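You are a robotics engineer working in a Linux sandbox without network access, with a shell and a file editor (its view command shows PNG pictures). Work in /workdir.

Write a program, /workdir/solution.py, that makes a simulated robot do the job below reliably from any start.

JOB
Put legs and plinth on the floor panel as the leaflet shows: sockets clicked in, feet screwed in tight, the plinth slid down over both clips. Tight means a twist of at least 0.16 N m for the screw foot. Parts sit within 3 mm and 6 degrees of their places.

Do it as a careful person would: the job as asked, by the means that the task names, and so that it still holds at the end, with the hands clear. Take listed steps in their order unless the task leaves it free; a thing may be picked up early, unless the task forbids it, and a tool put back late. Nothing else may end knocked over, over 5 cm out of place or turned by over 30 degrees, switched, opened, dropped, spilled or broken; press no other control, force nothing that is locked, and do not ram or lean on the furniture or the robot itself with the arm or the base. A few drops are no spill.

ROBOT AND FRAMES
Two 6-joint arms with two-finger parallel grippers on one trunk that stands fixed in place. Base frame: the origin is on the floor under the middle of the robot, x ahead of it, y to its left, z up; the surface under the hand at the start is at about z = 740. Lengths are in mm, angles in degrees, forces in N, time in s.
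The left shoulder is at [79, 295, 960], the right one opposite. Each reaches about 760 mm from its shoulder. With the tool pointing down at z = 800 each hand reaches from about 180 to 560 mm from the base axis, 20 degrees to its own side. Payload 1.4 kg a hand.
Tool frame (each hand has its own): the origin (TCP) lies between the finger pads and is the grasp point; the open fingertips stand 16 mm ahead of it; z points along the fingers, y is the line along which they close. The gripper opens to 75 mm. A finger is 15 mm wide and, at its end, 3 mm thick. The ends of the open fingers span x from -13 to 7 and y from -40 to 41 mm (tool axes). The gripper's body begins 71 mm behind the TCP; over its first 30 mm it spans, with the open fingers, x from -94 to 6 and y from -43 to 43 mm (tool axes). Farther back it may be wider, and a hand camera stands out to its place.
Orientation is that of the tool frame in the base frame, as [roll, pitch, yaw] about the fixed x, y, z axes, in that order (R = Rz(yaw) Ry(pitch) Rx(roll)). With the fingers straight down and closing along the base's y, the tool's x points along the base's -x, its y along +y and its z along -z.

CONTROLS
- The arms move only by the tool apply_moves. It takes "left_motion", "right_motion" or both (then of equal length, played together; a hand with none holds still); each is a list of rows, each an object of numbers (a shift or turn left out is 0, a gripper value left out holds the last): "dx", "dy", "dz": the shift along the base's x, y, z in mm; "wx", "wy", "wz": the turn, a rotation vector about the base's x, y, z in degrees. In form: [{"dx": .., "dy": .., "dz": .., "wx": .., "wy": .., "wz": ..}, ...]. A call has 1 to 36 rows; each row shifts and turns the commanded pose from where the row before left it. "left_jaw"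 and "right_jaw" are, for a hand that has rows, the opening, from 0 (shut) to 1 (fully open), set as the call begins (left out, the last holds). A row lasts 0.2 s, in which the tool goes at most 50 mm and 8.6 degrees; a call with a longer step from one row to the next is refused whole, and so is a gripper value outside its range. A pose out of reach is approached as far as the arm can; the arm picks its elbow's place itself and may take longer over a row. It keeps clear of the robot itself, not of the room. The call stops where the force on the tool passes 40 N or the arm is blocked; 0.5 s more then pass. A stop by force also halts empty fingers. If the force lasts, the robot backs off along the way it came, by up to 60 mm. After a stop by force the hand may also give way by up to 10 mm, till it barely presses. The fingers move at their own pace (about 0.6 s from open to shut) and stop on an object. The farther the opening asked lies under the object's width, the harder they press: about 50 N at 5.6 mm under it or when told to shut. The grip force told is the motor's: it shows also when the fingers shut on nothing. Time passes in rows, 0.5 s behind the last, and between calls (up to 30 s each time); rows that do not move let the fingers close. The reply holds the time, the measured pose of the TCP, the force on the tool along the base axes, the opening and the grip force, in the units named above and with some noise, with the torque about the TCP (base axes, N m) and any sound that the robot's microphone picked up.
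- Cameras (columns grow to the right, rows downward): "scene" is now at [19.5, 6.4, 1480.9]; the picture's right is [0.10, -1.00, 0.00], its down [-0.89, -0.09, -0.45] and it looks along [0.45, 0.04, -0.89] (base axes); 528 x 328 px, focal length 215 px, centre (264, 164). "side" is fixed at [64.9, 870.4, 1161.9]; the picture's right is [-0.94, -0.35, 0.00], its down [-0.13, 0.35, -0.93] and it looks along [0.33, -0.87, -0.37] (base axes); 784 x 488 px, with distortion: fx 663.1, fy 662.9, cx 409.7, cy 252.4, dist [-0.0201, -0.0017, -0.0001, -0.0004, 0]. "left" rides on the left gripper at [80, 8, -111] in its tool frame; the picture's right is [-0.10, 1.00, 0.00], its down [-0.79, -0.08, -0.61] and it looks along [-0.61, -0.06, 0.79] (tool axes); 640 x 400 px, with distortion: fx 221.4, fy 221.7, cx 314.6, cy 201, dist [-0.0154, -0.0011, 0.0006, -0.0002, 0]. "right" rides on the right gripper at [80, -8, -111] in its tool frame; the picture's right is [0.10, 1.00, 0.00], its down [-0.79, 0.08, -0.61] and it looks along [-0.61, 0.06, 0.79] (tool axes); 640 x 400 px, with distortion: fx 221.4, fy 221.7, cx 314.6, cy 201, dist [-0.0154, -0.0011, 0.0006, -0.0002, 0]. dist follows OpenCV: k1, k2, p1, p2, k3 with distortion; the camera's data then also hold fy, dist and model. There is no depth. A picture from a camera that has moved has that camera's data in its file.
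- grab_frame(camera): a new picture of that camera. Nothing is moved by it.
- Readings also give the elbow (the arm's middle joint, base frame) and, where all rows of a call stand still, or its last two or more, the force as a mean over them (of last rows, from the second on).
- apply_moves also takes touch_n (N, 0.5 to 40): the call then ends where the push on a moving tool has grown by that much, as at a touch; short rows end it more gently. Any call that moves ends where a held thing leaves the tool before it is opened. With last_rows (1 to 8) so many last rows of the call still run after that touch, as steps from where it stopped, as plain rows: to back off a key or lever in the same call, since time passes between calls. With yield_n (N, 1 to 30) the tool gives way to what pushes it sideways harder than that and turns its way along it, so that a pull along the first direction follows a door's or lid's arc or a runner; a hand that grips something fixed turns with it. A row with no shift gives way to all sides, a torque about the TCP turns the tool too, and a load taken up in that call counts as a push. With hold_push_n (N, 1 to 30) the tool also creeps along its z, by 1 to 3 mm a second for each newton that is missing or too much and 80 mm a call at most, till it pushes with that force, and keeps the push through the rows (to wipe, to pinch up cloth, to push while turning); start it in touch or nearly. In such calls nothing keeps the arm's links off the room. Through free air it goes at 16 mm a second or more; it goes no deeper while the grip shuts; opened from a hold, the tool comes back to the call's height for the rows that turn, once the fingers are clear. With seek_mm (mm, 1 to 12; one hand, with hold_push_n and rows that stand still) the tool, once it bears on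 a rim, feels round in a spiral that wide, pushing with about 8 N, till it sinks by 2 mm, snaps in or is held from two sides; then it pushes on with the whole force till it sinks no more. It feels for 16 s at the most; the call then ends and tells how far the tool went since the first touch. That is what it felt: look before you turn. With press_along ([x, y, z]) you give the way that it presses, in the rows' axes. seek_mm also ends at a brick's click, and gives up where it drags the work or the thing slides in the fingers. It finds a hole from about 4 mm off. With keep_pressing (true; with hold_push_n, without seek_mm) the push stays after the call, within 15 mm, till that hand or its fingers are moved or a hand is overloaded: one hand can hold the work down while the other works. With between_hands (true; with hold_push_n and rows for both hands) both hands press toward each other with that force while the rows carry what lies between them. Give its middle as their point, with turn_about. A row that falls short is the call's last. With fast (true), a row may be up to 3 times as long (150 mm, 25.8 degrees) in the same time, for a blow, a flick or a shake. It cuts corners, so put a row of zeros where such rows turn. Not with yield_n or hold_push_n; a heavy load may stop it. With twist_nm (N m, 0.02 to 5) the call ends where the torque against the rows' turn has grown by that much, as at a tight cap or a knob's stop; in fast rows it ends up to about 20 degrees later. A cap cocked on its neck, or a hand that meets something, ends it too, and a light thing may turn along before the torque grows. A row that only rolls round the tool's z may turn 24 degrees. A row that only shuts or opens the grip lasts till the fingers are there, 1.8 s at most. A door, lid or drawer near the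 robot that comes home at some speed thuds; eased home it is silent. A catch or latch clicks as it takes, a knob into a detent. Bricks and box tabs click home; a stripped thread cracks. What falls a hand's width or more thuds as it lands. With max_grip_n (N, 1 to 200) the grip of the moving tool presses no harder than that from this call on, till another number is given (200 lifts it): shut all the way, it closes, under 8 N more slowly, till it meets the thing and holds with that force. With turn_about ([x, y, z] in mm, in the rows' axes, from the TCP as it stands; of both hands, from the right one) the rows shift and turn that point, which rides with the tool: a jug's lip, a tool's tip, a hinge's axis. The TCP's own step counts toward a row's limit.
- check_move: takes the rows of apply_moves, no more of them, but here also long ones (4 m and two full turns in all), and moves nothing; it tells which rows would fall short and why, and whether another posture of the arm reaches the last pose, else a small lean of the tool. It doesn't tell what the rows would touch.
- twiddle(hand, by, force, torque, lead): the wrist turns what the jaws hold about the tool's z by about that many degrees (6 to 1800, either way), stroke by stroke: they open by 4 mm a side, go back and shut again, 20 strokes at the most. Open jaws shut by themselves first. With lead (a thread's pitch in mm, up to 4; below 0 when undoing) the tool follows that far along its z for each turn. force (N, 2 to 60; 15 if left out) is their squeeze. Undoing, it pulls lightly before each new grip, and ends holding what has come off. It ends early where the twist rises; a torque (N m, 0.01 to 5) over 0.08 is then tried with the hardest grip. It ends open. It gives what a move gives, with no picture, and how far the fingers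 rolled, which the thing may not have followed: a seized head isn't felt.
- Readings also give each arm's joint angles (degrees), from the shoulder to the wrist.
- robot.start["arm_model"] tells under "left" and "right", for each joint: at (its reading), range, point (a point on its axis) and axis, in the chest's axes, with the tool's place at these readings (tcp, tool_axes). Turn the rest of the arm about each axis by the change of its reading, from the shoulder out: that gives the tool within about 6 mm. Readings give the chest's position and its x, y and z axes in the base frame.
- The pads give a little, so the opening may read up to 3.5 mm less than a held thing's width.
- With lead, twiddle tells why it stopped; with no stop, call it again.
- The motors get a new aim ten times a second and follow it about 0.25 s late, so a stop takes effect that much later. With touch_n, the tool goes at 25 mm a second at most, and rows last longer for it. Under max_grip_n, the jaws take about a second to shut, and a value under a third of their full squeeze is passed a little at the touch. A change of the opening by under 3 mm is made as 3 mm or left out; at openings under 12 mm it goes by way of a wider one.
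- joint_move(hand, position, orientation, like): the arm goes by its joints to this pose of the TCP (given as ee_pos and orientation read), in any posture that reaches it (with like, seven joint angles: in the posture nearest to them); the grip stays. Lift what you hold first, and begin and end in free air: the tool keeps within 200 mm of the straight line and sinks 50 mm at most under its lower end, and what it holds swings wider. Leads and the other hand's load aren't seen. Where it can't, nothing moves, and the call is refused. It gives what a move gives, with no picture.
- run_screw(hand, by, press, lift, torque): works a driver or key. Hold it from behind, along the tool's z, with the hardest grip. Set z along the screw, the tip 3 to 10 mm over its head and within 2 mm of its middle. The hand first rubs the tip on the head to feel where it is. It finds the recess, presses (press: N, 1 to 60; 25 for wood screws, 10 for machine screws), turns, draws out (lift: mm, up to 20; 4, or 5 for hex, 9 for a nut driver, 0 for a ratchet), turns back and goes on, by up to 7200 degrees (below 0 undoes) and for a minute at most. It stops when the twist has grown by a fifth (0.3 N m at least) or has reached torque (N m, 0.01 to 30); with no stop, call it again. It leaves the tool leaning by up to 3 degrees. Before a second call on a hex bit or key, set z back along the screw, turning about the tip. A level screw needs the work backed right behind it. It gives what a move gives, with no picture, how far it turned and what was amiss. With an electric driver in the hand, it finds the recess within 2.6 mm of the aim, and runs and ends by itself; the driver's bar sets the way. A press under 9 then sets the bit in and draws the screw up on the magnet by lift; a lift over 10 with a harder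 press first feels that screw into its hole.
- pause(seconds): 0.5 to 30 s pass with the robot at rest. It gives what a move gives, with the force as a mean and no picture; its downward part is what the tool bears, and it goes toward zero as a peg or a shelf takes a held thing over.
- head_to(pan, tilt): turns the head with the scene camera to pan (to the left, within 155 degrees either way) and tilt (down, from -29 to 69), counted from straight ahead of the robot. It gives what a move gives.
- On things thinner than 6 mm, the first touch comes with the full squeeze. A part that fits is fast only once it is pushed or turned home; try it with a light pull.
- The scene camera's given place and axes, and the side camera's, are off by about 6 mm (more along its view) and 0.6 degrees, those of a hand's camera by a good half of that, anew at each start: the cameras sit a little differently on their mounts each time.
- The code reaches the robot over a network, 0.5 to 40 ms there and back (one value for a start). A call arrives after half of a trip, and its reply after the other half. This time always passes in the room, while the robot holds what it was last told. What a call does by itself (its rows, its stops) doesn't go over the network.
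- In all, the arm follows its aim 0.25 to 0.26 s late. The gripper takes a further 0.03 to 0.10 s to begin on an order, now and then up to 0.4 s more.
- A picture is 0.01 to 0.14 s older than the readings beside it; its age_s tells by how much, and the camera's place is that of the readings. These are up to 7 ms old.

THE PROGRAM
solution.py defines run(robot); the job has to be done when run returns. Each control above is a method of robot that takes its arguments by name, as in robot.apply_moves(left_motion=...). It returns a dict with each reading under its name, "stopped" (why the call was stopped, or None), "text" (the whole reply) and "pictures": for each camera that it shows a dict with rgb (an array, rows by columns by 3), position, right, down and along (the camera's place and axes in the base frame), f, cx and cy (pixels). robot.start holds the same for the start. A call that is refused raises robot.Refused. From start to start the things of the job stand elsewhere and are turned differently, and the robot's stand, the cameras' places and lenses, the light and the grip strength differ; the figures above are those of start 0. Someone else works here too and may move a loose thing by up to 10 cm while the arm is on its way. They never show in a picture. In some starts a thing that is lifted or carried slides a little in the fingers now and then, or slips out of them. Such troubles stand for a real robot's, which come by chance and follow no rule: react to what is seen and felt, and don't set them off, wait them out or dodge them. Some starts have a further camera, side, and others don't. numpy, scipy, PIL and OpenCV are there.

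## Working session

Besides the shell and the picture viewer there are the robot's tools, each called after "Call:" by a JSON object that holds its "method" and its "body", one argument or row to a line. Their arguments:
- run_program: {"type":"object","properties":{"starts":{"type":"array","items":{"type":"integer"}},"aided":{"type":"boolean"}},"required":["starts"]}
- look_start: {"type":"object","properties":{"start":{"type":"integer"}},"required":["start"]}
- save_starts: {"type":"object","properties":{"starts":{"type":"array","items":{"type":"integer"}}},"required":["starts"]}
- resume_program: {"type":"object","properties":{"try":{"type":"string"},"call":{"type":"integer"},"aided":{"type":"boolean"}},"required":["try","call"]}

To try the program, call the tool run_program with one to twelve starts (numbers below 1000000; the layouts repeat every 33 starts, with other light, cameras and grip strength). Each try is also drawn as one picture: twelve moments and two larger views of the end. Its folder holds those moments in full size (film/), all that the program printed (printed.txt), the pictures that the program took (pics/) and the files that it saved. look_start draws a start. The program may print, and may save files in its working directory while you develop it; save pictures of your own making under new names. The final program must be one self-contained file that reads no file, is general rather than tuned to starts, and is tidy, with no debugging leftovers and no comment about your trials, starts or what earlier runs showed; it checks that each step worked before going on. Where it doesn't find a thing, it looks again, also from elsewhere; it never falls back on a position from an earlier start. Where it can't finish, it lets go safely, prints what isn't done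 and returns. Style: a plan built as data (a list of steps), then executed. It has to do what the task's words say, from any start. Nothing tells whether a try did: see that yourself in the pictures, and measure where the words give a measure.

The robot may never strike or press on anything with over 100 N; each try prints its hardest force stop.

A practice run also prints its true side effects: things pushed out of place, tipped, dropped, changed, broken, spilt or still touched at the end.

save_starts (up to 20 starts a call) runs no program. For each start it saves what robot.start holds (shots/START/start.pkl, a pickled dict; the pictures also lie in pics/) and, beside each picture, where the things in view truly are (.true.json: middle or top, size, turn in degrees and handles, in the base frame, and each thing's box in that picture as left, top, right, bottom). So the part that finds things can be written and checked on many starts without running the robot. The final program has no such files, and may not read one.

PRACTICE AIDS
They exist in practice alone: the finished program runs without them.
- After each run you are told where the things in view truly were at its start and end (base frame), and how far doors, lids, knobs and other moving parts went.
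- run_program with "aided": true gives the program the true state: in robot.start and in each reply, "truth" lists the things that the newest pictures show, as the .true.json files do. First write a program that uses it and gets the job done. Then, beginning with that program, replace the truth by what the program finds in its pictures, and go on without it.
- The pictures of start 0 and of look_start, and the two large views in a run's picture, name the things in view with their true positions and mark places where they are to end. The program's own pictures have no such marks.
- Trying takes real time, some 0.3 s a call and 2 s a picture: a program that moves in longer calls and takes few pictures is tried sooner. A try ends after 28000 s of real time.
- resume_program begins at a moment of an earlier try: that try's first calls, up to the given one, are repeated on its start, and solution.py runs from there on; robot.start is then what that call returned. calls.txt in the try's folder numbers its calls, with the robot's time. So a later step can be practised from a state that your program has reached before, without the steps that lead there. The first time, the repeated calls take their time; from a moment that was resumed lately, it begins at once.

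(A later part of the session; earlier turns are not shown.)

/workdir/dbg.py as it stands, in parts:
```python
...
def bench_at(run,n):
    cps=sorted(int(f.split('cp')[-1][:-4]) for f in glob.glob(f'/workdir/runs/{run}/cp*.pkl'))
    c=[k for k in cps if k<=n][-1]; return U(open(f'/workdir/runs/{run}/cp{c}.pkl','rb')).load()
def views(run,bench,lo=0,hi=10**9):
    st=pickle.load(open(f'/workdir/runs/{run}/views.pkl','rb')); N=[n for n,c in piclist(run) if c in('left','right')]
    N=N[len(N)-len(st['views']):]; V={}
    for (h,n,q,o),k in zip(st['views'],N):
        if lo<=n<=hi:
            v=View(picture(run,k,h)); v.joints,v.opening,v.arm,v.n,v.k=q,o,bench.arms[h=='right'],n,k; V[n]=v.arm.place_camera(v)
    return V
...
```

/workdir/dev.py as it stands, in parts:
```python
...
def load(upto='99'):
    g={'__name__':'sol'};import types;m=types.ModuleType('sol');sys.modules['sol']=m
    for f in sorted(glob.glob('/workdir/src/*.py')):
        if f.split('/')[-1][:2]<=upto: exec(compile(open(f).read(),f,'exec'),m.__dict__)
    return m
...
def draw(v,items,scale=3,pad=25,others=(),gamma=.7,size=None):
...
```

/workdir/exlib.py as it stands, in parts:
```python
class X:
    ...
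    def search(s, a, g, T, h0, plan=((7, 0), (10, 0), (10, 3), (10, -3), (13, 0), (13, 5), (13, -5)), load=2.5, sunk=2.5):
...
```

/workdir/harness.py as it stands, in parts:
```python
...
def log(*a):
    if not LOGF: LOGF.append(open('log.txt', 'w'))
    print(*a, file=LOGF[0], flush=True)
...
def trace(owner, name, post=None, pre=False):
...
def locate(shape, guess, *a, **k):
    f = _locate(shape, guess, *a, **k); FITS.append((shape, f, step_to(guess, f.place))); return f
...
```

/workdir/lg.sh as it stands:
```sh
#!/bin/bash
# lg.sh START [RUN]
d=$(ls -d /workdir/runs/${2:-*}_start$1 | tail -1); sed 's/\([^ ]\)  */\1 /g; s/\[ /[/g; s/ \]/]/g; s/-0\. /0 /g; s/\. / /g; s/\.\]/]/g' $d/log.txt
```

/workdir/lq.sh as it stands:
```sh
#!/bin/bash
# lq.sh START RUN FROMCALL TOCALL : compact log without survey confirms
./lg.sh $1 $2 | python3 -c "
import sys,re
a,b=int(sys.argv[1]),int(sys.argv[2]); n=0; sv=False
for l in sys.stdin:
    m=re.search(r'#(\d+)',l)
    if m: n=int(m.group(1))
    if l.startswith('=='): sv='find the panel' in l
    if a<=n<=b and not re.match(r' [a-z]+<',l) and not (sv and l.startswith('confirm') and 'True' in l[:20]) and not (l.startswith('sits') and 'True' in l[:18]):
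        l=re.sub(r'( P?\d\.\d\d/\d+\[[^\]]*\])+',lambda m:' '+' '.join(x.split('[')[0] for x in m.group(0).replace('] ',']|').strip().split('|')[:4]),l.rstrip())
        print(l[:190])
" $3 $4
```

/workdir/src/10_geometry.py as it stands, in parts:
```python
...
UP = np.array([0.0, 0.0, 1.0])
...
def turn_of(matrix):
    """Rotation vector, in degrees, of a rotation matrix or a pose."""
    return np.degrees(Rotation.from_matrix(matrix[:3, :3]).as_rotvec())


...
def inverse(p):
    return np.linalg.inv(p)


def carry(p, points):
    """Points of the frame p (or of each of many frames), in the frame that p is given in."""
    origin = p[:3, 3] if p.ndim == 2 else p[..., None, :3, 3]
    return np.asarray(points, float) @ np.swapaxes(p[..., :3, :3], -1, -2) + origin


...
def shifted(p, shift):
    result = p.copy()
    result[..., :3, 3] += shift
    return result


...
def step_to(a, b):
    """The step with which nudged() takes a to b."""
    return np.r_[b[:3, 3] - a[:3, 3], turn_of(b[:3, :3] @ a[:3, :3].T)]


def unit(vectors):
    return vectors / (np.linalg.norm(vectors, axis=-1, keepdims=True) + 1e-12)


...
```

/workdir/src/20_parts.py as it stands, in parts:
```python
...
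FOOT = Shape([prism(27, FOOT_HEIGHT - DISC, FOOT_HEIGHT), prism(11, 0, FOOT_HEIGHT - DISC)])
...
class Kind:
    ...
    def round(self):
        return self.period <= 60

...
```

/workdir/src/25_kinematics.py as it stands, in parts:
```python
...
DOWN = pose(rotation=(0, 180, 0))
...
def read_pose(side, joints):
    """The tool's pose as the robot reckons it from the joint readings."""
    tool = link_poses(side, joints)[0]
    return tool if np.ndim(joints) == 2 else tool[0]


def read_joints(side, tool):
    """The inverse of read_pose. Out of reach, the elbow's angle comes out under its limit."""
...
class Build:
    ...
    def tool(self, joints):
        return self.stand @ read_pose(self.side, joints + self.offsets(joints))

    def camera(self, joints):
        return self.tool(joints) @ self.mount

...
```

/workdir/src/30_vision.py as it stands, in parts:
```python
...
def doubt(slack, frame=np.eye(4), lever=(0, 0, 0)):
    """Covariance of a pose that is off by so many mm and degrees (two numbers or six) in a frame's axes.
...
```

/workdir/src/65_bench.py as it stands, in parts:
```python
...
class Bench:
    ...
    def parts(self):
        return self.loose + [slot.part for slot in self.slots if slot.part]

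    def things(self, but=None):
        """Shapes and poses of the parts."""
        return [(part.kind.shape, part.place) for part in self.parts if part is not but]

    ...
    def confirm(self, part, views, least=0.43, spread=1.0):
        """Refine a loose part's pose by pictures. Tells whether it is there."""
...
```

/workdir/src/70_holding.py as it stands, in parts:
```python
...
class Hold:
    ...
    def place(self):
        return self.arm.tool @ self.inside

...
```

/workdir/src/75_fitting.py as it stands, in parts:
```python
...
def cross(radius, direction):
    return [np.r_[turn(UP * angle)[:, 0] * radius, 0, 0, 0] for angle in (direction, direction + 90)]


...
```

```bash
cd /workdir && ./lq.sh 10 037 153 186; ./lq.sh 10 037 244 327 | cut -c1-130; ./lq.sh 10 037 713 783
```

```text
survey #153 panel <[428.2 51 758] y-177 t0> missing []
      tube<[360.3 359.1 748.9] y174 t1>
      foot<[411.2 -285 748.1] y167 t2>
      foot<[416.6 -167.7 748.5] y111 t2>
      socket<[664 461.2 757.4] y50 t12>
      tube<[706.1 269.7 739.4] y129 t0>
      foot<[503.2 -167.2 749.1] y112 t1>
      tube<[560.2 325.2 748.9] y69 t1>
      socket<[486.8 385.7 761.4] y-158 t23>
      foot<[503.3 -254.7 749.4] y174 t2>
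      tube<[448.7 245.2 748.1] y-15 t0>
      socket<[675.2 354.1 752.9] y-16 t25>
      clip<[621.8 -229.6 749.1] y149 t1>
      clip<[724.9 -172.5 739.4] y36 t5>
      plinth<[512.3 -344.7 748] y-180 t0> (84s)
== put in socket 2 #153 t=290.6 real=447
put_in( socket 2 ) #153
 plan_move #153 Move(19.2 left w38 at goal [-8 -34 -26] <[327.3 -34.2 758] y3 t0> last)
 plan_move #153 Move(8.1 left w38 at goal [7 -24 32] <[327.3 -34.2 758] y-177 t0> last)
 plan_move #153 None
 choose_part #153 socket<[486.8 385.7 761.4] y-158 t23> Move(8.1 left w38 at goal [7 -24 32] <[327.3 -34.2 758] y-177 t0> last)
 confirm #155 True socket<[487.8 385.2 761.5] y-159 t24> 0.67/233 0.36/232 0.30/232 0.33/231 TRUE d[-4 3 2] y21 t23
 take #160 o36.2 e[0.8 0.2 -0.3 0 0.2 -0.2] tool [13 1 49]
 lift_off #162 0.10/232 0.31/213 0.29/219 0.31/206 TRUE d[-5 6 1] y21 t24
 plan_move #162 Move(3.8 left w38 at goal [7 -24 32] <[327.3 -34.2 758] y-177 t0> last)
 sight #164 0.33/193 0.30/220 0.34/205 P0.76/431 e[1.6 0.1 30.4 -0.4 -0.2 -0.1] F[0.9 -0.1 0.5]
 sight #166 0.34/194 0.29/220 0.32/205 P0.75/417 e[1.4 0.5 19.5 -0.3 -0.2 -0] F[-0.1 0.7 0.1]
 stir #170 6 e[-0.3 1.2 3.1 0.5 0 0.1] F[-0.4 -1.2 6.2]
 stir #171 8 e[0 0.7 2.6 0.7 0 -0.1] F[-0.4 -0.3 6]
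 stir #172 10 e[0.3 -1.8 -0.4 -0.1 0.2 -0.1] F[0 -1.4 3.3] (6s)
 sight #173 0.34/192 0.32/217 0.36/203 P0.76/409 e[1 0 6.3 -0.1 0.4 -0] F[0 -1.4 3.3]
   !! #176 left hand out of reach, approached as far as the arm can: row 1 (row 1: the arm would meet the robot's body; short by 6.0 mm and 1.0 degrees)
 sight #179 0.34/194 0.33/220 0.32/204 P0.74/409 e[1 0 4.1 -0.2 0.3 -0.1] F[0.4 -0.8 13.1]
 click_in #179 False (10s)
SETBACK socket 2 didn't click in
== find the panel and the parts #179 t=361.2 real=527
free_hands( ) #179
   !! #185 left hand out of reach, approached as far as the arm can: row 2 (row 2: the arm would meet the robot's body; short by 4.0 mm and 0.0 degrees)
SETBACK the left arm was stopped: out of reach
== find the panel and the parts #185 t=366.9 real=535
free_hands( ) #185
 sits #244 True socket 2 P0.82/257 0.70/260 TRUE d[-3 3 -1] y1 t2
== put in socket 3 #244 t=492.7 real=676
put_in( socket 3 ) #244
 plan_move #244 Move(33.5 left w38 at goal [-32 31 88] <[527 155.6 758] y2 t0> last)
 plan_move #244 None
 plan_move #244 Move(21.9 left w38 at goal [-17 -21 -23] <[336.5 60.2 769] y2 t24> rest)
 plan_move #244 Move(32.5 left w38 at goal [-8 -37 -62] <[422.4 140.8 769] y-88 t24> rest)
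 plan_scoop #244 None
 choose_part #244 socket<[665.6 461.3 756.2] y50 t12> Move(21.9 left w38 at goal [-17 -21 -23] <[336.5 60.2 769] y2 t24> rest)
 confirm #246 True socket<[665.2 464.3 755.2] y50 t12> 0.66/239 0.39/237 0.38/242 0.45/218 TRUE d[-6 8 -0] y-131 t11
 take #252 o36.2 e[0.4 0.3 -1 0 -0.1 -0.2] tool [18 -41 14] (7s)
 lift_off #254 0.12/248 0.36/193 0.41/212 0.40/200 TRUE d[-6 7 1] y-131 t12
 plan_move #254 Move(15.2 left w38 at goal [-17 -21 -23] <[336.5 60.2 769] y2 t24> rest)
 set_down( <[336.5 60.2 769] y2 t24> ) #254
  confirm #264 True socket<[334.7 60.8 769.5] y2 t23> 0.67/220 0.44/203 0.44/226 0.42/219 TRUE d[-1 4 1] y-179 t23
 plan_move #264 Move(7.3 left w38 at goal [1 -5 32] <[527 155.6 758] y2 t0> last)
 confirm #266 True socket<[334.2 60.2 770.4] y2 t23> 0.73/245 0.35/225 0.32/246 0.36/222 TRUE d[-2 3 1] y-179 t23
 take #271 o36.2 e[-1.2 0.3 -1.4 -0.1 0.5 -0.1] tool [7 19 31]
 lift_off #273 0.44/236 0.36/207 0.33/218 0.39/195 TRUE d[-2 3 2] y-178 t24
 plan_move #273 Move(4.7 left w38 at goal [1 -4 32] <[527 155.6 758] y2 t0> last)
 sight #275 0.32/208 0.27/225 0.35/194 P0.90/81 e[-2.9 -3.1 30.2 -0.3 1.2 -0.1] F[1.8 -0.7 -1.5]
 sight #277 0.34/208 0.29/223 0.35/195 P0.87/88 e[-1.9 -1.8 16 0.1 0.7 0.1] F[-0.3 0.7 -0.4]
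 stir #281 6 e[-0.5 -0.4 4.1 -0.1 -0.1 0.2] F[1.3 -0.1 4.6]
 stir #282 8 e[0.3 0 4.2 -0.1 -0.3 -0] F[1.7 -1 5.7] (6s)
 stir #283 10 e[2 0.3 4.4 0 -0.5 0.1] F[2.6 -1.3 4.4] (6s)
 stir #284 10 e[2.5 -0.2 4.2 -0.1 -0.9 -0.3] F[3.9 -1.6 3.1] (7s)
 stir #285 10 e[1.1 0.5 4.2 -0.2 -0.4 0.1] F[2.7 -0.2 3.3] (7s)
 stir #286 12 e[3.9 0.2 4 -0.4 -1.3 0.1] F[-0.8 0 3] (7s)
 stir #287 12 e[1.8 1.3 3.8 -0.3 -0.6 0.1] F[-3.9 0.7 2.6] (7s)
 stir #288 12 e[0.1 1.9 3.7 0 -0.6 0.1] F[-4.5 2.2 3.3] (6s)
 sight #289 0.33/208 0.30/219 0.36/195 P0.89/79 e[0.8 4 12.2 0.1 -1 -4.8] F[-4.5 2.2 3.3]
 sight #291 0.32/208 0.29/225 0.35/195 P0.88/80 e[-2 5.7 22.7 0.3 -0.4 -4.9] F[0.3 0.1 -0.6]
 sight #293 0.34/208 0.30/224 0.36/195 P0.90/76 e[0.4 2.8 19.8 0 -0.2 -0.2] F[0.1 -0.9 0.5]
 stir #297 6 e[0.6 0.3 4.1 0.3 -0.3 0.1] F[0.6 -0.5 5.3]
 stir #298 8 e[1.9 -0.7 4.1 0.1 -0.5 0.1] F[2.4 0.1 4.9]
 stir #299 10 e[2.2 -0.2 4.2 0.3 -0.7 -0] F[2.1 -0.9 6.2]
 stir #300 10 e[4.3 -2.2 4.2 -0.3 -0.9 -0.1] F[2.4 -0.7 5.6] (6s)
 stir #301 10 e[1.4 -1.3 3.9 0 -0.3 0] F[2.8 -0.7 6.4] (6s)
 stir #302 12 e[1.3 -2.3 4 -0.2 -0.5 0.1] F[1.9 -1 3.2] (6s)
 stir #303 12 e[1.4 -4 4 -0.6 -0.5 -0.1] F[-2.3 0.8 4.3] (6s)
 stir #304 12 e[2.8 -1.8 3.5 -0.3 -1 0] F[-2.1 1 3.3] (6s)
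 sight #305 0.32/208 0.31/219 0.34/195 P0.88/82 e[3.1 -1.2 12 -0.3 -1.4 -4.9] F[-2.1 1 3.3]
 sight #307 0.33/209 0.29/222 0.34/195 P0.89/79 e[1 -0.1 19.4 -0.1 -0.4 -4.8] F[0.7 -0.2 -1.2]
 sight #309 0.32/206 0.29/220 0.34/195 P0.87/86 e[-1.4 -1.3 13.7 0 0.3 -0.1] F[0 -0.1 -0.7]
 stir #313 6 e[-0.4 -1 2.2 -0.1 0.3 0.2] F[0.4 -0.5 1.4] (6s)
 stir #314 8 e[-0.5 -1.2 1.9 -0.3 0.1 0.1] F[2.2 -1.4 4] (6s)
 stir #315 10 e[-0.3 -0.5 2.6 0.1 -0.1 0.2] F[2.2 -1.6 3.8] (6s)
 sight #316 0.33/207 0.28/224 0.34/192 P0.89/85 e[-0.8 -1.2 7.1 0 0.1 0.1] F[2.2 -1.6 3.8]
   !! #319 None snap
 sight #322 0.33/209 0.27/224 0.36/195 P0.89/87 e[-0.8 -1.1 2.3 -0.2 -0.1 0.2] F[1.8 -0.3 0.9]
 click_in #322 True (9s)
 sits #327 True socket 3 P0.89/132 0.65/261 TRUE d[-2 4 -0] y-179 t1
== put in socket 1 #327 t=655.9 real=927
put_in( socket 1 ) #327
 plan_move #327 None
 plan_move #327 Move(42.0 left w38 at goal [2 -36 -33] <[426 1.2 769] y-59 t24> rest)
 plan_scoop #327 None
 choose_part #327 socket<[675.9 353.3 752] y-17 t24> Move(42.0 left w38 at goal [2 -36 -33] <[426 1.2 769] y-59 t24> rest)
 sits #713 True foot 2 P0.70/446 0.80/93 TRUE d[0 3 0] y-84 t1
== put in foot 3 #713 t=1387.8 real=2388
put_in( foot 3 ) #713
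 plan_move #713 Move(8.6 left w54 at goal [-7 -45 -18] <[527.8 156.4 838] y101 t0> last)
 plan_move #713 Move(9.0 right w54 at goal [16 -48 34] <[527.8 156.4 838] y141 t0> last)
 choose_part #713 foot<[416.6 -168.9 749] y113 t1> Move(8.6 left w54 at goal [-7 -45 -18] <[527.8 156.4 838] y101 t0> last)
 confirm #716 True foot<[417.6 -167.4 748.6] y112 t0> 0.68/121 TRUE d[0 5 -1] y-90 t0
 take #721 o52.0 e[0.5 -0.3 -0.2 0.2 0 -0.2] tool [-3 -45 -8]
 lift_off #723 0.32/119 0.32/125 0.23/132 0.23/130 TRUE d[-7 6 1] y-90 t1
 plan_move #723 Move(2.2 left w54 at goal [-7 -46 -18] <[527.8 156.4 838] y101 t0> last)
 sight #725 0.37/126 0.26/128 0.27/111 P0.72/288 e[0 -0.7 36.6 0.4 0 0.1] F[-0.2 0 0.2]
 sight #727 0.42/109 0.26/105 0.22/102 P0.71/274 e[-0.2 -0.1 25.5 0.3 -0.4 0.1] F[-0.1 -0.1 -0.5]
 stir #731 6 e[3.6 0 2.9 0 -0.8 0.1] F[-0.2 -0.4 4] (12s)
 stir #732 8 e[4.9 -0.7 2.9 -0.1 -0.8 -0] F[0.2 0.3 3.5] (13s)
 stir #733 10 e[5.2 -0.8 3 -0.2 -0.9 -0.1] F[-0.2 0 3.5] (13s)
 stir #734 10 e[5 -1.4 3.2 -0.5 -0.8 -0.5] F[2.3 -1.4 3.5] (15s)
 stir #735 12 e[5.2 -3 3 -0.9 -0.9 -0.6] F[1.3 -1.1 3.2] (15s)
 stir #736 12 e[5.6 -1.9 2.5 -0.6 -1.2 -0.5] F[0.1 -0.3 4.4] (17s)
 sight #737 0.42/100 0.35/100 0.23/104 P0.70/285 e[6.3 -0.3 17.9 -0.6 -1.5 -0.2] F[0.1 -0.3 4.4]
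 sight #739 0.37/111 0.27/109 0.25/105 P0.67/278 e[3.4 -0.4 28.7 -0.3 -0.5 -0.4] F[-0.2 0.3 0.2]
 sight #741 0.40/107 0.24/106 0.23/103 P0.70/271 e[1.6 0.1 25.2 0 -0.3 -0.5] F[-0.1 -0.7 0.7]
 stir #745 6 e[4.4 -1.3 3.2 0.1 -0.7 0.5] F[-2.5 -0.6 3.6] (16s)
 stir #746 8 e[5.3 -2 3.5 0 -0.8 0.4] F[2.9 -2.2 3.7] (14s)
 stir #747 10 e[5.8 -2.4 2.9 -0.1 -0.8 0.4] F[2.2 -1.3 3.4] (15s)
 stir #748 10 e[4.3 -2.6 2.8 -0.4 -0.5 -0.1] F[1.6 0.5 4.4] (15s)
 stir #749 12 e[4.1 -4.5 3.1 -0.9 -0.5 -0.3] F[0.7 -0.6 4.1] (16s)
 stir #750 12 e[5.8 -2.6 3 -0.5 -1 -0.1] F[0.2 0.3 3.9] (16s)
 sight #751 0.42/101 0.22/102 0.23/100 P0.69/287 e[6.3 -2.9 17.9 -0.5 -1.2 -0.2] F[0.2 0.3 3.9]
 sight #753 0.37/109 0.23/109 0.25/106 P0.70/271 e[2.7 -3.5 26.8 -0.4 0.1 -0.2] F[-0.8 -0.2 -0.2]
 sight #755 0.41/105 0.23/105 0.24/99 P0.69/280 e[-0.3 -2.7 22.2 -0.5 0.5 0] F[0 -0.5 0.7]
 stir #759 6 e[2.7 -0.1 2.8 0.3 -0.8 -0] F[0.5 -0.1 2.5] (16s)
 stir #760 8 e[3 0.1 3.1 0.4 -0.7 0] F[1 -0.3 3] (15s)
 stir #761 10 e[4.4 -0.8 3.1 0.1 -0.9 -0.1] F[1.2 0 3.1] (15s)
 stir #762 10 e[3.2 -1.1 2.9 0 -0.7 -0.4] F[1.5 -0.3 4.1] (17s)
 stir #763 12 e[2.9 -2.2 3.3 -0.4 -0.6 -0.6] F[0.6 -0.2 3.2] (16s)
 stir #764 12 e[-10.8 3.1 -11.7 0.7 2.5 -0.4] F[0.2 0.4 -0.2] (16s)
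 sight #765 0.27/110 0.13/115 0.14/123 P0.69/322 e[-9.8 3.4 2.1 0.1 0.6 -0.3] F[0.2 0.4 -0.2]
SETBACK foot 3 didn't find its way in
== find the panel and the parts #766 t=1509.8 real=2751
free_hands( ) #766
 plan_move #769 Move(1.9 left w54 at goal [1 -45 1] <[424.1 64.5 758] y121 t0> last)
 set_down( <[424.1 64.5 758] y121 t0> ) #769
   !! #774 stopped in row 2 (left hand): the arm was blocked; the commanded pose is now the measured one None
SETBACK the left arm was stopped: stopped in row 2 (left hand): the arm was blocked; the commanded pose is now the measured one
== find the panel and the parts #774 t=1523.1 real=2792
free_hands( ) #774
 plan_move #777 Move(1.8 left w54 at goal [1 -45 1] <[424.1 64.5 758] y121 t0> last)
 set_down( <[424.1 64.5 758] y121 t0> ) #777
   !! #782 stopped in row 2 (left hand): the arm was blocked; the commanded pose is now the measured one None
SETBACK the left arm was stopped: stopped in row 2 (left hand): the arm was blocked; the commanded pose is now the measured one
== find the panel and the parts #782 t=1536.0 real=2837
free_hands( ) #782
```

```bash
cd /workdir && python3 - <<'E'
from dbg import *
run='037_start10'
b=bench_at(run,766); V=views(run,b,715,766)
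print(V.keys())
h=b.hold; print(h.inside)
b0=bench_at(run,713)
L=[]
for n in (723,725,727,737):
    v=V[n]
    L.append(draw(v,[(FOOT,v.tool@h.inside)],pad=50,size=600))
    L.append(draw(v,[(FOOT,shifted(v.tool@h.inside,(7,-2,0)))],pad=50,size=600))
mos(L,4)
E
```

```text
dict_keys([716, 723, 725, 727, 737, 739, 741, 751, 753, 755, 765])
[[ 0.36  0.61 -0.71 27.78]
 [ 0.86 -0.5   0.   -0.49]
 [-0.35 -0.61 -0.71 33.89]
 [ 0.    0.    0.    1.  ]]
```

View /workdir/v/a.png

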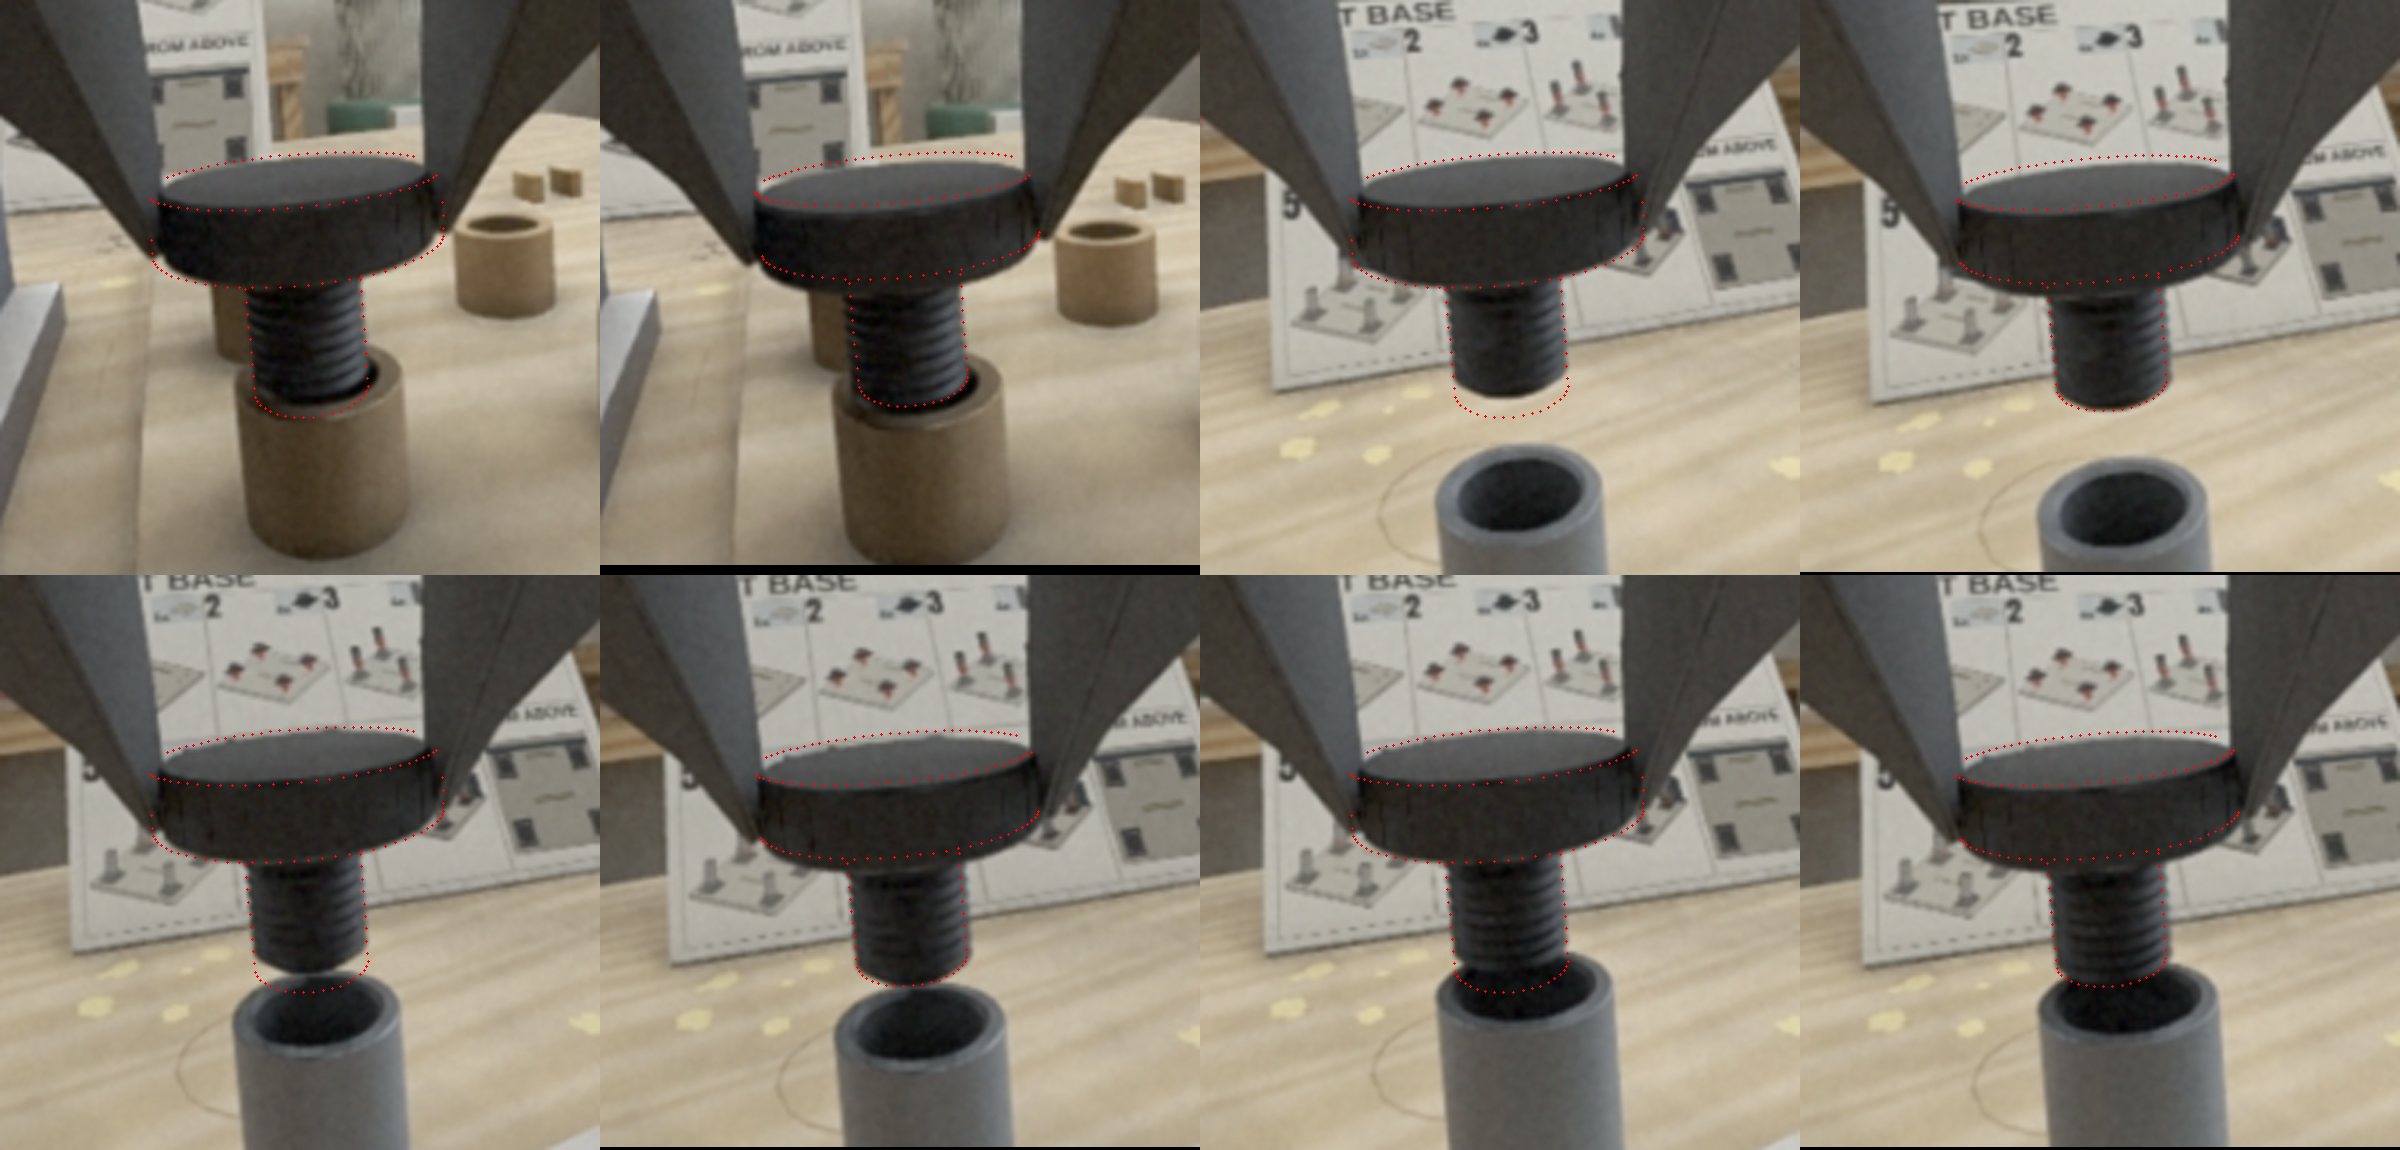

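```bash
cd /workdir && cat > ih.py <<'E'
import re,glob,sys,numpy as np
R={}
for f in sorted(glob.glob('runs/0[3-9]*_start*/log.txt')):
    if f.split('/')[1][:3]<sys.argv[1]: continue
    last=None
    for l in open(f):
        m=re.search(r'confirm #(\d+) True (\w+)<.*TRUE d\[([^\]]*)\]',l)
        if m: last=(m.group(2),np.array(m.group(3).split(),float))
        if 'scoop_up' in l: last=None
        m=re.search(r'take #.*tool \[([^\]]*)\]',l)
        if m: tool=m.group(1)
        m=re.search(r'lift_off #(\d+) (.*)TRUE d\[([^\]]*)\]',l)
        if m and last:
            d=np.array(m.group(3).split(),float)-last[1]; R.setdefault(last[0],[]).append((np.linalg.norm(d),d,f.split('/')[1],m.group(1),tool))
for k,v in R.items():
    n=np.array([x[0] for x in v]); print(k,len(v),'median %.1f p80 %.1f p90 %.1f'%tuple(np.percentile(n,[50,80,90])))
    for x in sorted(v,key=lambda x:-x[0])[:6]: print('    ',x[1:])
E
python3 ih.py 030
```

```text
socket 93 median 1.4 p80 1.7 p90 2.2
     (array([-4., -1., -1.]), '037_start10', '337', ' 16. -33.   9.')
     (array([ 1., -3., -1.]), '030_start13', '171', ' -1. -14. -15.')
     (array([-1.,  3., -1.]), '037_start10', '162', '13.  1. 49.')
     (array([ 1., -3.,  0.]), '037_start17', '222', '-10. -18. -60.')
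     (array([ 2., -1.,  1.]), '030_start5', '288', ' 27. -20.  59.')
     (array([ 1.,  2., -1.]), '032_start0', '186', ' 5. 16. 52.')
tube 94 median 1.7 p80 2.4 p90 2.9
     (array([-1.,  1.,  4.]), '032_start23', '269', '  2. -30.   8.')
     (array([1., 1., 4.]), '037_start9', '388', ' -3. -40.  -9.')
     (array([-1.,  1.,  3.]), '037_start13', '257', '  1. -20.  -1.')
     (array([3., 1., 1.]), '037_start17', '404', '  0. -39.  -4.')
     (array([3., 0., 1.]), '030_start2', '320', ' -0. -29.   0.')
     (array([-1.,  0.,  3.]), '032_start0', '214', '  1. -21.   5.')
clip 45 median 1.4 p80 2.2 p90 2.2
     (array([-5.,  6.,  3.]), '030_start8', '323', ' -7. -35. -27.')
     (array([-1., -1.,  3.]), '037_start20', '541', '  8. -43.  21.')
     (array([-3.,  1.,  0.]), '032_start8', '356', '-1.  5. 12.')
     (array([2., 0., 1.]), '030_start13', '440', ' -4. -25. -20.')
     (array([0., 1., 2.]), '030_start5', '624', ' 14. -25.  23.')
     (array([-2.,  0.,  1.]), '032_start0', '527', ' -0. -39.  -0.')
plinth 20 median 2.1 p80 3.0 p90 3.4
     (array([ -2.,   0., -22.]), '037_start20', '611', ' -1. -45.   6.')
     (array([0., 2., 4.]), '030_start8', '382', ' -3. -30. -12.')
     (array([-1., -1.,  3.]), '032_start23', '386', ' -1.  -4. -24.')
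     (array([-2.,  1.,  2.]), '030_start0', '514', '  0. -40.  -0.')
     (array([-1., -2.,  2.]), '032_start0', '623', '  3. -41.  -1.')
     (array([0., 2., 2.]), '032_start15', '700', ' -1.  -5. -23.')
foot 49 median 2.2 p80 3.0 p90 3.6
     (array([-7.,  1.,  2.]), '037_start10', '723', ' -3. -45.  -8.')
     (array([-5.,  0., -2.]), '037_start20', '643', '  7. -45.  16.')
     (array([-1.,  3.,  3.]), '032_start0', '656', '-13. -19. -61.')
     (array([ 3., -3., -1.]), '037_start13', '736', ' -9. -21. -46.')
     (array([-1.,  2.,  3.]), '032_start23', '521', ' -8. -27. -36.')
     (array([3., 2., 0.]), '037_start13', '672', '  5. -19.   9.')
```

```bash
cd /workdir && cat > ihd.py <<'E'
# in-hand data set: (run, cp, kind, confirm call, take call, [look calls], inside prior)
from dbg import *
import re
out=[]
for run in sorted(r.split('/')[-1] for r in glob.glob('runs/037_start*')+glob.glob('runs/032_start*')):
    try: tr={int(l.split()[0]):l for l in open(f'runs/{run}/trace.txt')}; st=pickle.load(open(f'runs/{run}/views.pkl','rb'))
    except Exception as e: print(run,e); continue
    calls=[v[1] for v in st['views']]
    cp=None; rec=None
    for l in open(f'runs/{run}/log.txt'):
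        m=re.match(r'== .* #(\d+) t=',l)
        if m: cp=int(m.group(1)); first=True; rec=None
        m=re.search(r'confirm #(\d+) True (\w+)<\[([^\]]*)\]',l)
        if m: conf=(int(m.group(1)),m.group(2),np.array(m.group(3).split(),float))
        m=re.search(r' take #(\d+)',l)
        if m and first: rec=dict(run=run,cp=cp,conf=conf,take=int(m.group(1)),looks=[]); first=False; out.append(rec)
        elif m: rec=None
        m=re.search(r'(lift_off|sight) #(\d+)',l)
        if m and rec and int(m.group(2)) in calls and len(rec['looks'])<3: rec['looks'].append(int(m.group(2)))
        if 'set_down' in l: rec=None
D=[]
for r in out:
    if not r['looks'] or r['conf'][1]=='plinth': continue
    try:
        b=bench_at(r['run'],r['cp']); V=views(r['run'],b,r['conf'][0],r['looks'][-1])
        p=min((p for p in b.parts if p.kind.name==r['conf'][1]),key=lambda p:np.linalg.norm(p.place[:3,3]-r['conf'][2]))
        b.confirm(p,[V[r['conf'][0]]])
        if np.linalg.norm(p.place[:3,3]-r['conf'][2])>3: continue
        v=V[r['looks'][0]]; a=v.arm
        line=[l for l in open(f'runs/{r["run"]}/trace.txt') if int(l.split()[0])==r['take']][0]
        pos=np.array(re.search(r'\[([^\]]*)\] F',line).group(1).split(','),float); o=float(re.search(r' o ([\d.]+)',line).group(1))
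        T=read_pose(a.side,v.joints).copy(); T[:3,3]=pos
        tool=a.build.tool(read_joints(a.side,T)); r['inside']=inverse(tool)@p.place; r['index']=b.parts.index(p); r['o']=o
        D.append(r)
    except Exception as e: print(r['run'],r['cp'],repr(e))
pickle.dump(D,open('ih.pkl','wb')); print(len(D))
E
time python3 ihd.py
```

```text
184
real	1m39.117s
user	1m34.758s
sys	0m0.886s
```

```bash
cd /workdir && ./lg.sh 17 037 | grep -n "SETBACK\|!!" | grep -v snap | cut -c1-170 | head; ./lg.sh 17 037 | grep -B14 -A3 "didn't stay\|fingers' way" | cut -c1-200
```

```text
194:SETBACK the tube didn't stay where it was set down
232:SETBACK something is in the fingers' way
272:SETBACK no tube was found
296:SETBACK no tube was found
320:SETBACK no tube was found
344:SETBACK no tube was found
368:SETBACK no tube was found
392:SETBACK no tube was found
 plan_move #324 None
 plan_move #324 Move(13.5 right w33 at goal [54 -55 77] <[328.1 159 764] y29 t0> last)
 plan_move #324 Move(30.6 left w33 at goal [-22 -36 -61] <[398.1 178.4 774.5] y-154 t90> rest)
 plan_scoop #324 None
 plan_move #324 Move(13.5 right w33 at goal [54 -55 77] <[328.1 159 764] y29 t0> last)
 choose_part #324 tube<[301.4 74.8 777] y-123 t93> Move(13.5 right w33 at goal [54 -55 77] <[328.1 159 764] y29 t0> last)
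 confirm #327 True tube<[301.3 75.5 774.5] y-122 t94> 0.49/126[0 1 -3 0 1 1] 0.29/126[0 1 0 -1 -1 1] 0.49/126[0 0 -1 17 -10 -1] 0.45/126[0 0 -1 -10 6 1] TRUE d[2 0 -3] y60 t90
 plan_move #327 Move(22.8 right w33 at goal [-2 -4 120] <[364.4 14.8 774.5] y30 t90> rest)
 confirm #329 True tube<[300.7 75.5 775.7] y-123 t92> 0.47/150[-1 0 1 0 -1 -1] 0.36/150[0 1 5 -11 1 1] 0.47/150[0 0 0 17 -10 -1] 0.47/150[0 0 0 -17 10 1] TRUE d[2 -1 -1] y60 t90
 take #334 o31.5 e[0.1 1.3 -0.2 0.2 -0.2 0.3] tool [-3 3 -30] (7s)
 lift_off #336 0.27/163[4 0 6 3 5 -3] 0.23/161[5 -1 11 7 11 -2] 0.48/153[0 0 0 0 0 0] 0.48/139[0 0 0 0 0 0] TRUE d[1 -1 0] y60 t90
 plan_move #336 Move(15.3 right w33 at goal [-4 -3 119] <[364 14.6 774.5] y29 t90> rest)
 set_down( <[364 14.6 774.5] y29 t90> ) #336
  confirm #347 False tube<[363.5 11.7 775.3] y29 t91> 0.28/151[0 1 -1 -1 1 0] 0.17/147[-2 0 3 9 -1 1] 0.24/147[-3 1 -6 14 -20 -2] 0.28/151[0 0 0 10 -17 1] TRUE d[1 -3 1] y-150 t90
SETBACK the tube didn't stay where it was set down
== find the panel and the parts #347 t=661.1 real=990
free_hands( ) #347
confirm #386 True foot<[368.9 -175.5 748.7] y177 t1> P0.72/1364[-2 -2 0 0 0 0] 0.68/425[-2 -1 1 0 0 0] TRUE d[1 -3 -1] y-90 t0
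--
      plinth<[461.7 -352.8 749.5] y180 t0> (132s)
== put in tube 3 #395 t=788.9 real=1122
put_in( tube 3 ) #395
 plan_move #395 None
 plan_move #395 Move(27.7 left w33 at goal [-11 -39 -33] <[302.3 77.3 774.5] y-124 t90> rest)
 choose_part #395 tube<[636.1 212.9 757.3] y-93 t90> Move(27.7 left w33 at goal [-11 -39 -33] <[302.3 77.3 774.5] y-124 t90> rest)
 confirm #398 True tube<[633.5 213.2 755.1] y-93 t91> 0.70/169[-3 0 -2 0 1 0] 0.30/188[0 0 4 0 -3 0] 0.70/169[0 0 0 20 -1 0] 0.71/168[0 0 0 -20 1 0] TRUE d[0 -5 -3] y-93 t90
 take #402 o32.1 e[1.1 -0.1 -0.3 0.2 0.3 0] tool [0 -39 -4]
 lift_off #404 0.22/130[1 0 15 1 11 0] 0.14/140[2 -1 13 0 10 1] 0.44/148[-1 0 0 0 0 0] 0.41/160[-1 0 0 0 0 0] TRUE d[3 -4 -2] y-93 t90
 plan_move #404 Move(17.4 left w33 at goal [-31 -31 -90] <[419.1 181.1 774.5] y176 t90> rest)
 set_down( <[419.1 181.1 774.5] y176 t90> ) #404
  confirm #414 True tube<[417.3 182.2 775.6] y176 t91> 0.75/165[-1 2 0 1 1 0] 0.31/187[0 1 4 -3 4 0] 0.75/164[0 0 0 3 40 0] 0.54/179[0 0 0 1 10 0] TRUE d[1 -4 0] y176 t90
 plan_move #414 Move(8.7 left w33 at goal [-32 -54 -55] <[325.9 157.4 764] y-151 t0> last)
 confirm #416 True tube<[417.5 182 776.2] y176 t93> 0.65/110[0 0 -1 1 0 0] 0.33/125[0 0 -1 -1 -1 0] 0.64/110[0 0 0 -1 -19 -1] 0.65/118[0 0 1 2 19 1] TRUE d[1 -4 -1] y176 t90
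SETBACK something is in the fingers' way
== find the panel and the parts #419 t=846.5 real=1189
free_hands( ) #419
confirm #457 True foot<[370.8 -175.1 747.9] y177 t0> P0.75/1242[1 0 0 0 0 0] 0.70/401[2 0 -1 0 -1 0] TRUE d[3 -2 -2] y-90 t0
```

```bash
cd /workdir && cat > ihe.py <<'E'
from dbg import *
import copy
D=pickle.load(open('ih.pkl','rb'))
def coarser(v,s):
    if s==1: return v
    w=copy.copy(v); w.image=cv2.resize(v.image,None,fx=1/s,fy=1/s,interpolation=cv2.INTER_AREA); w.focal=v.focal/s; w.centre=(v.centre+.5)/s-.5; return w
R={}
step=int(sys.argv[1]); kinds=sys.argv[2].split(',')
for r in [r for r in D if r['conf'][1] in kinds][::step]:
    b=bench_at(r['run'],r['cp']); V=views(r['run'],b,r['looks'][0],r['looks'][-1]); p=b.parts[r['index']]; kind=p.kind
    for n in r['looks'][:2]:
        v=V[n]; tool=v.tool; place=tool@r['inside']; lever=place[:3,3]-carry(tool,(0,0,8))
        for s in (1,1.6,2):
            f=locate(kind.shape,place,[coarser(v,s)],doubt(np.array((3,1.5,3,2,7,6)),tool,lever),b.things(p),20)
            d=step_to(place,f.place); Rt=tool[:3,:3]
            fwd=unit(np.array([*(place[:2,3]-v.camera[:2,3]),0])); side=np.cross(UP,fwd)
            R.setdefault((kind.name,s),[]).append((f.support,d[:3]@fwd,d[:3]@side,d[2],d[3:]@fwd,d[3:]@side,d[5]))
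for k,v in sorted(R.items()):
    v=np.array(v); print(k,len(v),'sup p10/50 %.2f %.2f'%tuple(np.percentile(v[:,0],[10,50])),'mean',v[:,1:].mean(0).round(1),'sd',v[:,1:].std(0).round(1),'max',np.abs(v[:,1:]).max(0).round(1))
E
time python3 ihe.py 1 foot & time python3 ihe.py 2 socket,tube,clip; wait
```

```text
('foot', 1) 68 sup p10/50 0.55 0.66 mean [ 0.8  0.2  0.2 -0.3 -1.   0.5] sd [2.4 1.1 1.2 0.7 2.  0.9] max [8.3 4.5 5.3 1.6 9.8 2.2]
('foot', 1.6) 68 sup p10/50 0.60 0.70 mean [ 1.   0.3  0.2 -0.1 -1.1  0.2] sd [2.2 1.  1.2 0.6 2.6 0.7] max [ 8.6  4.3  4.9  1.3 15.3  1.6]
('foot', 2) 68 sup p10/50 0.64 0.73 mean [ 1.   0.2  0.2 -0.1 -1.   0.2] sd [2.  0.9 1.  0.5 2.4 0.6] max [ 7.7  4.   4.4  1.3 14.1  1.7]
('clip', 1) 25 sup p10/50 0.41 0.60 mean [0.3 0.4 0.6 0.2 0.7 0.8] sd [1.4 1.5 1.1 1.2 2.4 1.8] max [ 3.1  3.7  2.4  3.9 11.4  5.2]
('clip', 1.6) 25 sup p10/50 0.46 0.66 mean [0.1 0.2 0.5 0.3 0.9 0.9] sd [1.3 1.2 1.1 1.  2.4 2. ] max [ 2.9  2.6  2.1  2.8 11.4  6.5]
('clip', 2) 25 sup p10/50 0.47 0.69 mean [0.1 0.1 0.6 0.4 0.9 0.8] sd [1.  1.2 0.9 0.9 1.3 1.9] max [2.9 2.8 2.1 2.3 5.6 6.1]
('socket', 1) 50 sup p10/50 0.53 0.61 mean [ 1.  -0.3 -0.3  0.  -0.3  0.1] sd [1.2 1.3 0.9 0.5 0.7 0.4] max [3.9 2.5 4.  1.  2.6 1.9]
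('socket', 1.6) 50 sup p10/50 0.59 0.67 mean [ 0.8 -0.3 -0.2  0.  -0.   0.1] sd [1.2 1.2 0.8 0.4 0.6 0.4] max [3.7 2.4 3.9 1.2 2.5 1.4]
('socket', 2) 50 sup p10/50 0.63 0.70 mean [ 0.6 -0.3 -0.1  0.   0.1  0.1] sd [1.1 1.2 0.8 0.4 0.6 0.5] max [3.4 2.4 3.9 1.1 2.6 1.5]
('tube', 1) 54 sup p10/50 0.46 0.58 mean [-0.3 -0.3  0.8 -0.1  0.7 -0.5] sd [1.8 1.  1.3 0.8 1.8 1.6] max [5.9 2.8 4.1 2.  6.3 5.6]
('tube', 1.6) 54 sup p10/50 0.54 0.63 mean [-0.3 -0.3  0.8 -0.2  0.9 -0.2] sd [1.7 1.  1.2 0.7 2.  0.9] max [5.8 2.8 4.1 1.4 6.7 2.6]
('tube', 2) 54 sup p10/50 0.56 0.65 mean [-0.2 -0.3  0.7 -0.2  0.9 -0.1] sd [1.7 1.  1.2 0.6 1.8 0.8] max [5.7 2.8 4.1 1.3 6.6 2.3]
real	0m25.597s
user	0m24.988s
sys	0m0.189s

real	1m2.316s
user	1m25.910s
sys	0m0.497s
```

```bash
cd /workdir && cat > ihf.py <<'E'
from dbg import *
import copy
D=pickle.load(open('ih.pkl','rb'))
def coarser(v,s):
    if s==1: return v
    w=copy.copy(v); w.image=cv2.resize(v.image,None,fx=1/s,fy=1/s,interpolation=cv2.INTER_AREA); w.focal=v.focal/s; w.centre=(v.centre+.5)/s-.5; return w
L=[]
for r in [r for r in D if r['conf'][1]=='foot']:
    b=bench_at(r['run'],r['cp']); V=views(r['run'],b,r['looks'][0],r['looks'][-1]); p=b.parts[r['index']]; kind=p.kind
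    o=[]
    for n in r['looks'][:2]:
        v=V[n]; tool=v.tool; place=tool@r['inside']; lever=place[:3,3]-carry(tool,(0,0,8))
        for s in (1,2):
            f=locate(kind.shape,place,[coarser(v,s)],doubt(np.array((3,1.5,3,2,7,6)),tool,lever),b.things(p),20)
            d=step_to(place,f.place); o.append((f.support,d))
    if max(np.linalg.norm(d[:3]) for _,d in o)>3.8 or r['looks'][0]==723:
        print(r['run'],r['looks'],'pitch',turn_of(tool@DOWN).round(),*[f'{s:.2f}{d[:5].round()}' for s,d in o])
        L+=[draw(v,[(FOOT,place)],pad=40,size=330),draw(v,[(FOOT,f.place)],pad=40,size=330)]
mos(L,6)
E
python3 ihf.py
```

```text
032_start0 [656, 658, 660] pitch [ -4. -25. -11.] 0.50[-0.  3.  3.  2. -0.] 0.64[-0.  1.  2.  1.  0.] 0.55[ 3. -0.  0.  1. -2.] 0.64[ 2. -0.  0.  1. -2.]
032_start23 [521, 523, 525] pitch [ -6. -29. -27.] 0.51[-1.  3.  1.  0.  0.] 0.63[-0.  3.  1.  1.  0.] 0.49[ 0.  2.  0. -0.  0.] 0.65[ 0.  2.  0. -0.  0.]
032_start24 [710, 712, 714] pitch [  0.  -1. -35.] 0.70[ 2. -1.  0. -3. -2.] 0.69[ 2. -1. -0. -3. -3.] 0.67[ 2. -1. -0. -2. -3.] 0.69[  7.  -4.  -1.  -8. -12.]
037_start10 [663, 665, 667] pitch [  6. -11.  44.] 0.75[ 0.  2. -5.  0. -2.] 0.70[-1.  0. -4.  0. -1.] 0.76[ 1.  2. -5.  1. -2.] 0.76[-0.  1. -4.  1. -1.]
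037_start10 [723, 725, 727] pitch [ -7. -46. -18.] 0.59[-7.  1.  1.  0.  2.] 0.70[-2.  0. -0.  0.  2.] 0.59[-6.  2.  0.  1.  2.] 0.68[-4.  1.  0.  1.  2.]
037_start13 [672, 674, 676] pitch [ 10. -19.  54.] 0.72[0. 5. 0. 1. 1.] 0.79[1. 4. 0. 1. 1.] 0.56[-3.  3.  1. -0.  1.] 0.59[-2.  3.  1.  0.  1.]
037_start13 [874, 876, 878] pitch [  6. -22.  34.] 0.60[ 4. -2. -1. -1. -3.] 0.69[ 3. -1.  0. -1. -2.] 0.63[ 2.  3. -0.  2. -2.] 0.74[ 2.  3.  0.  2. -2.]
037_start20 [643, 645, 647] pitch [ 22. -52.  40.] 0.54[-8. -2. -2. -3.  9.] 0.68[-7. -2. -2. -3.  9.] 0.53[-4. -3.  2. -1.  0.] 0.57[-2. -1.  2. -0.  0.]
```

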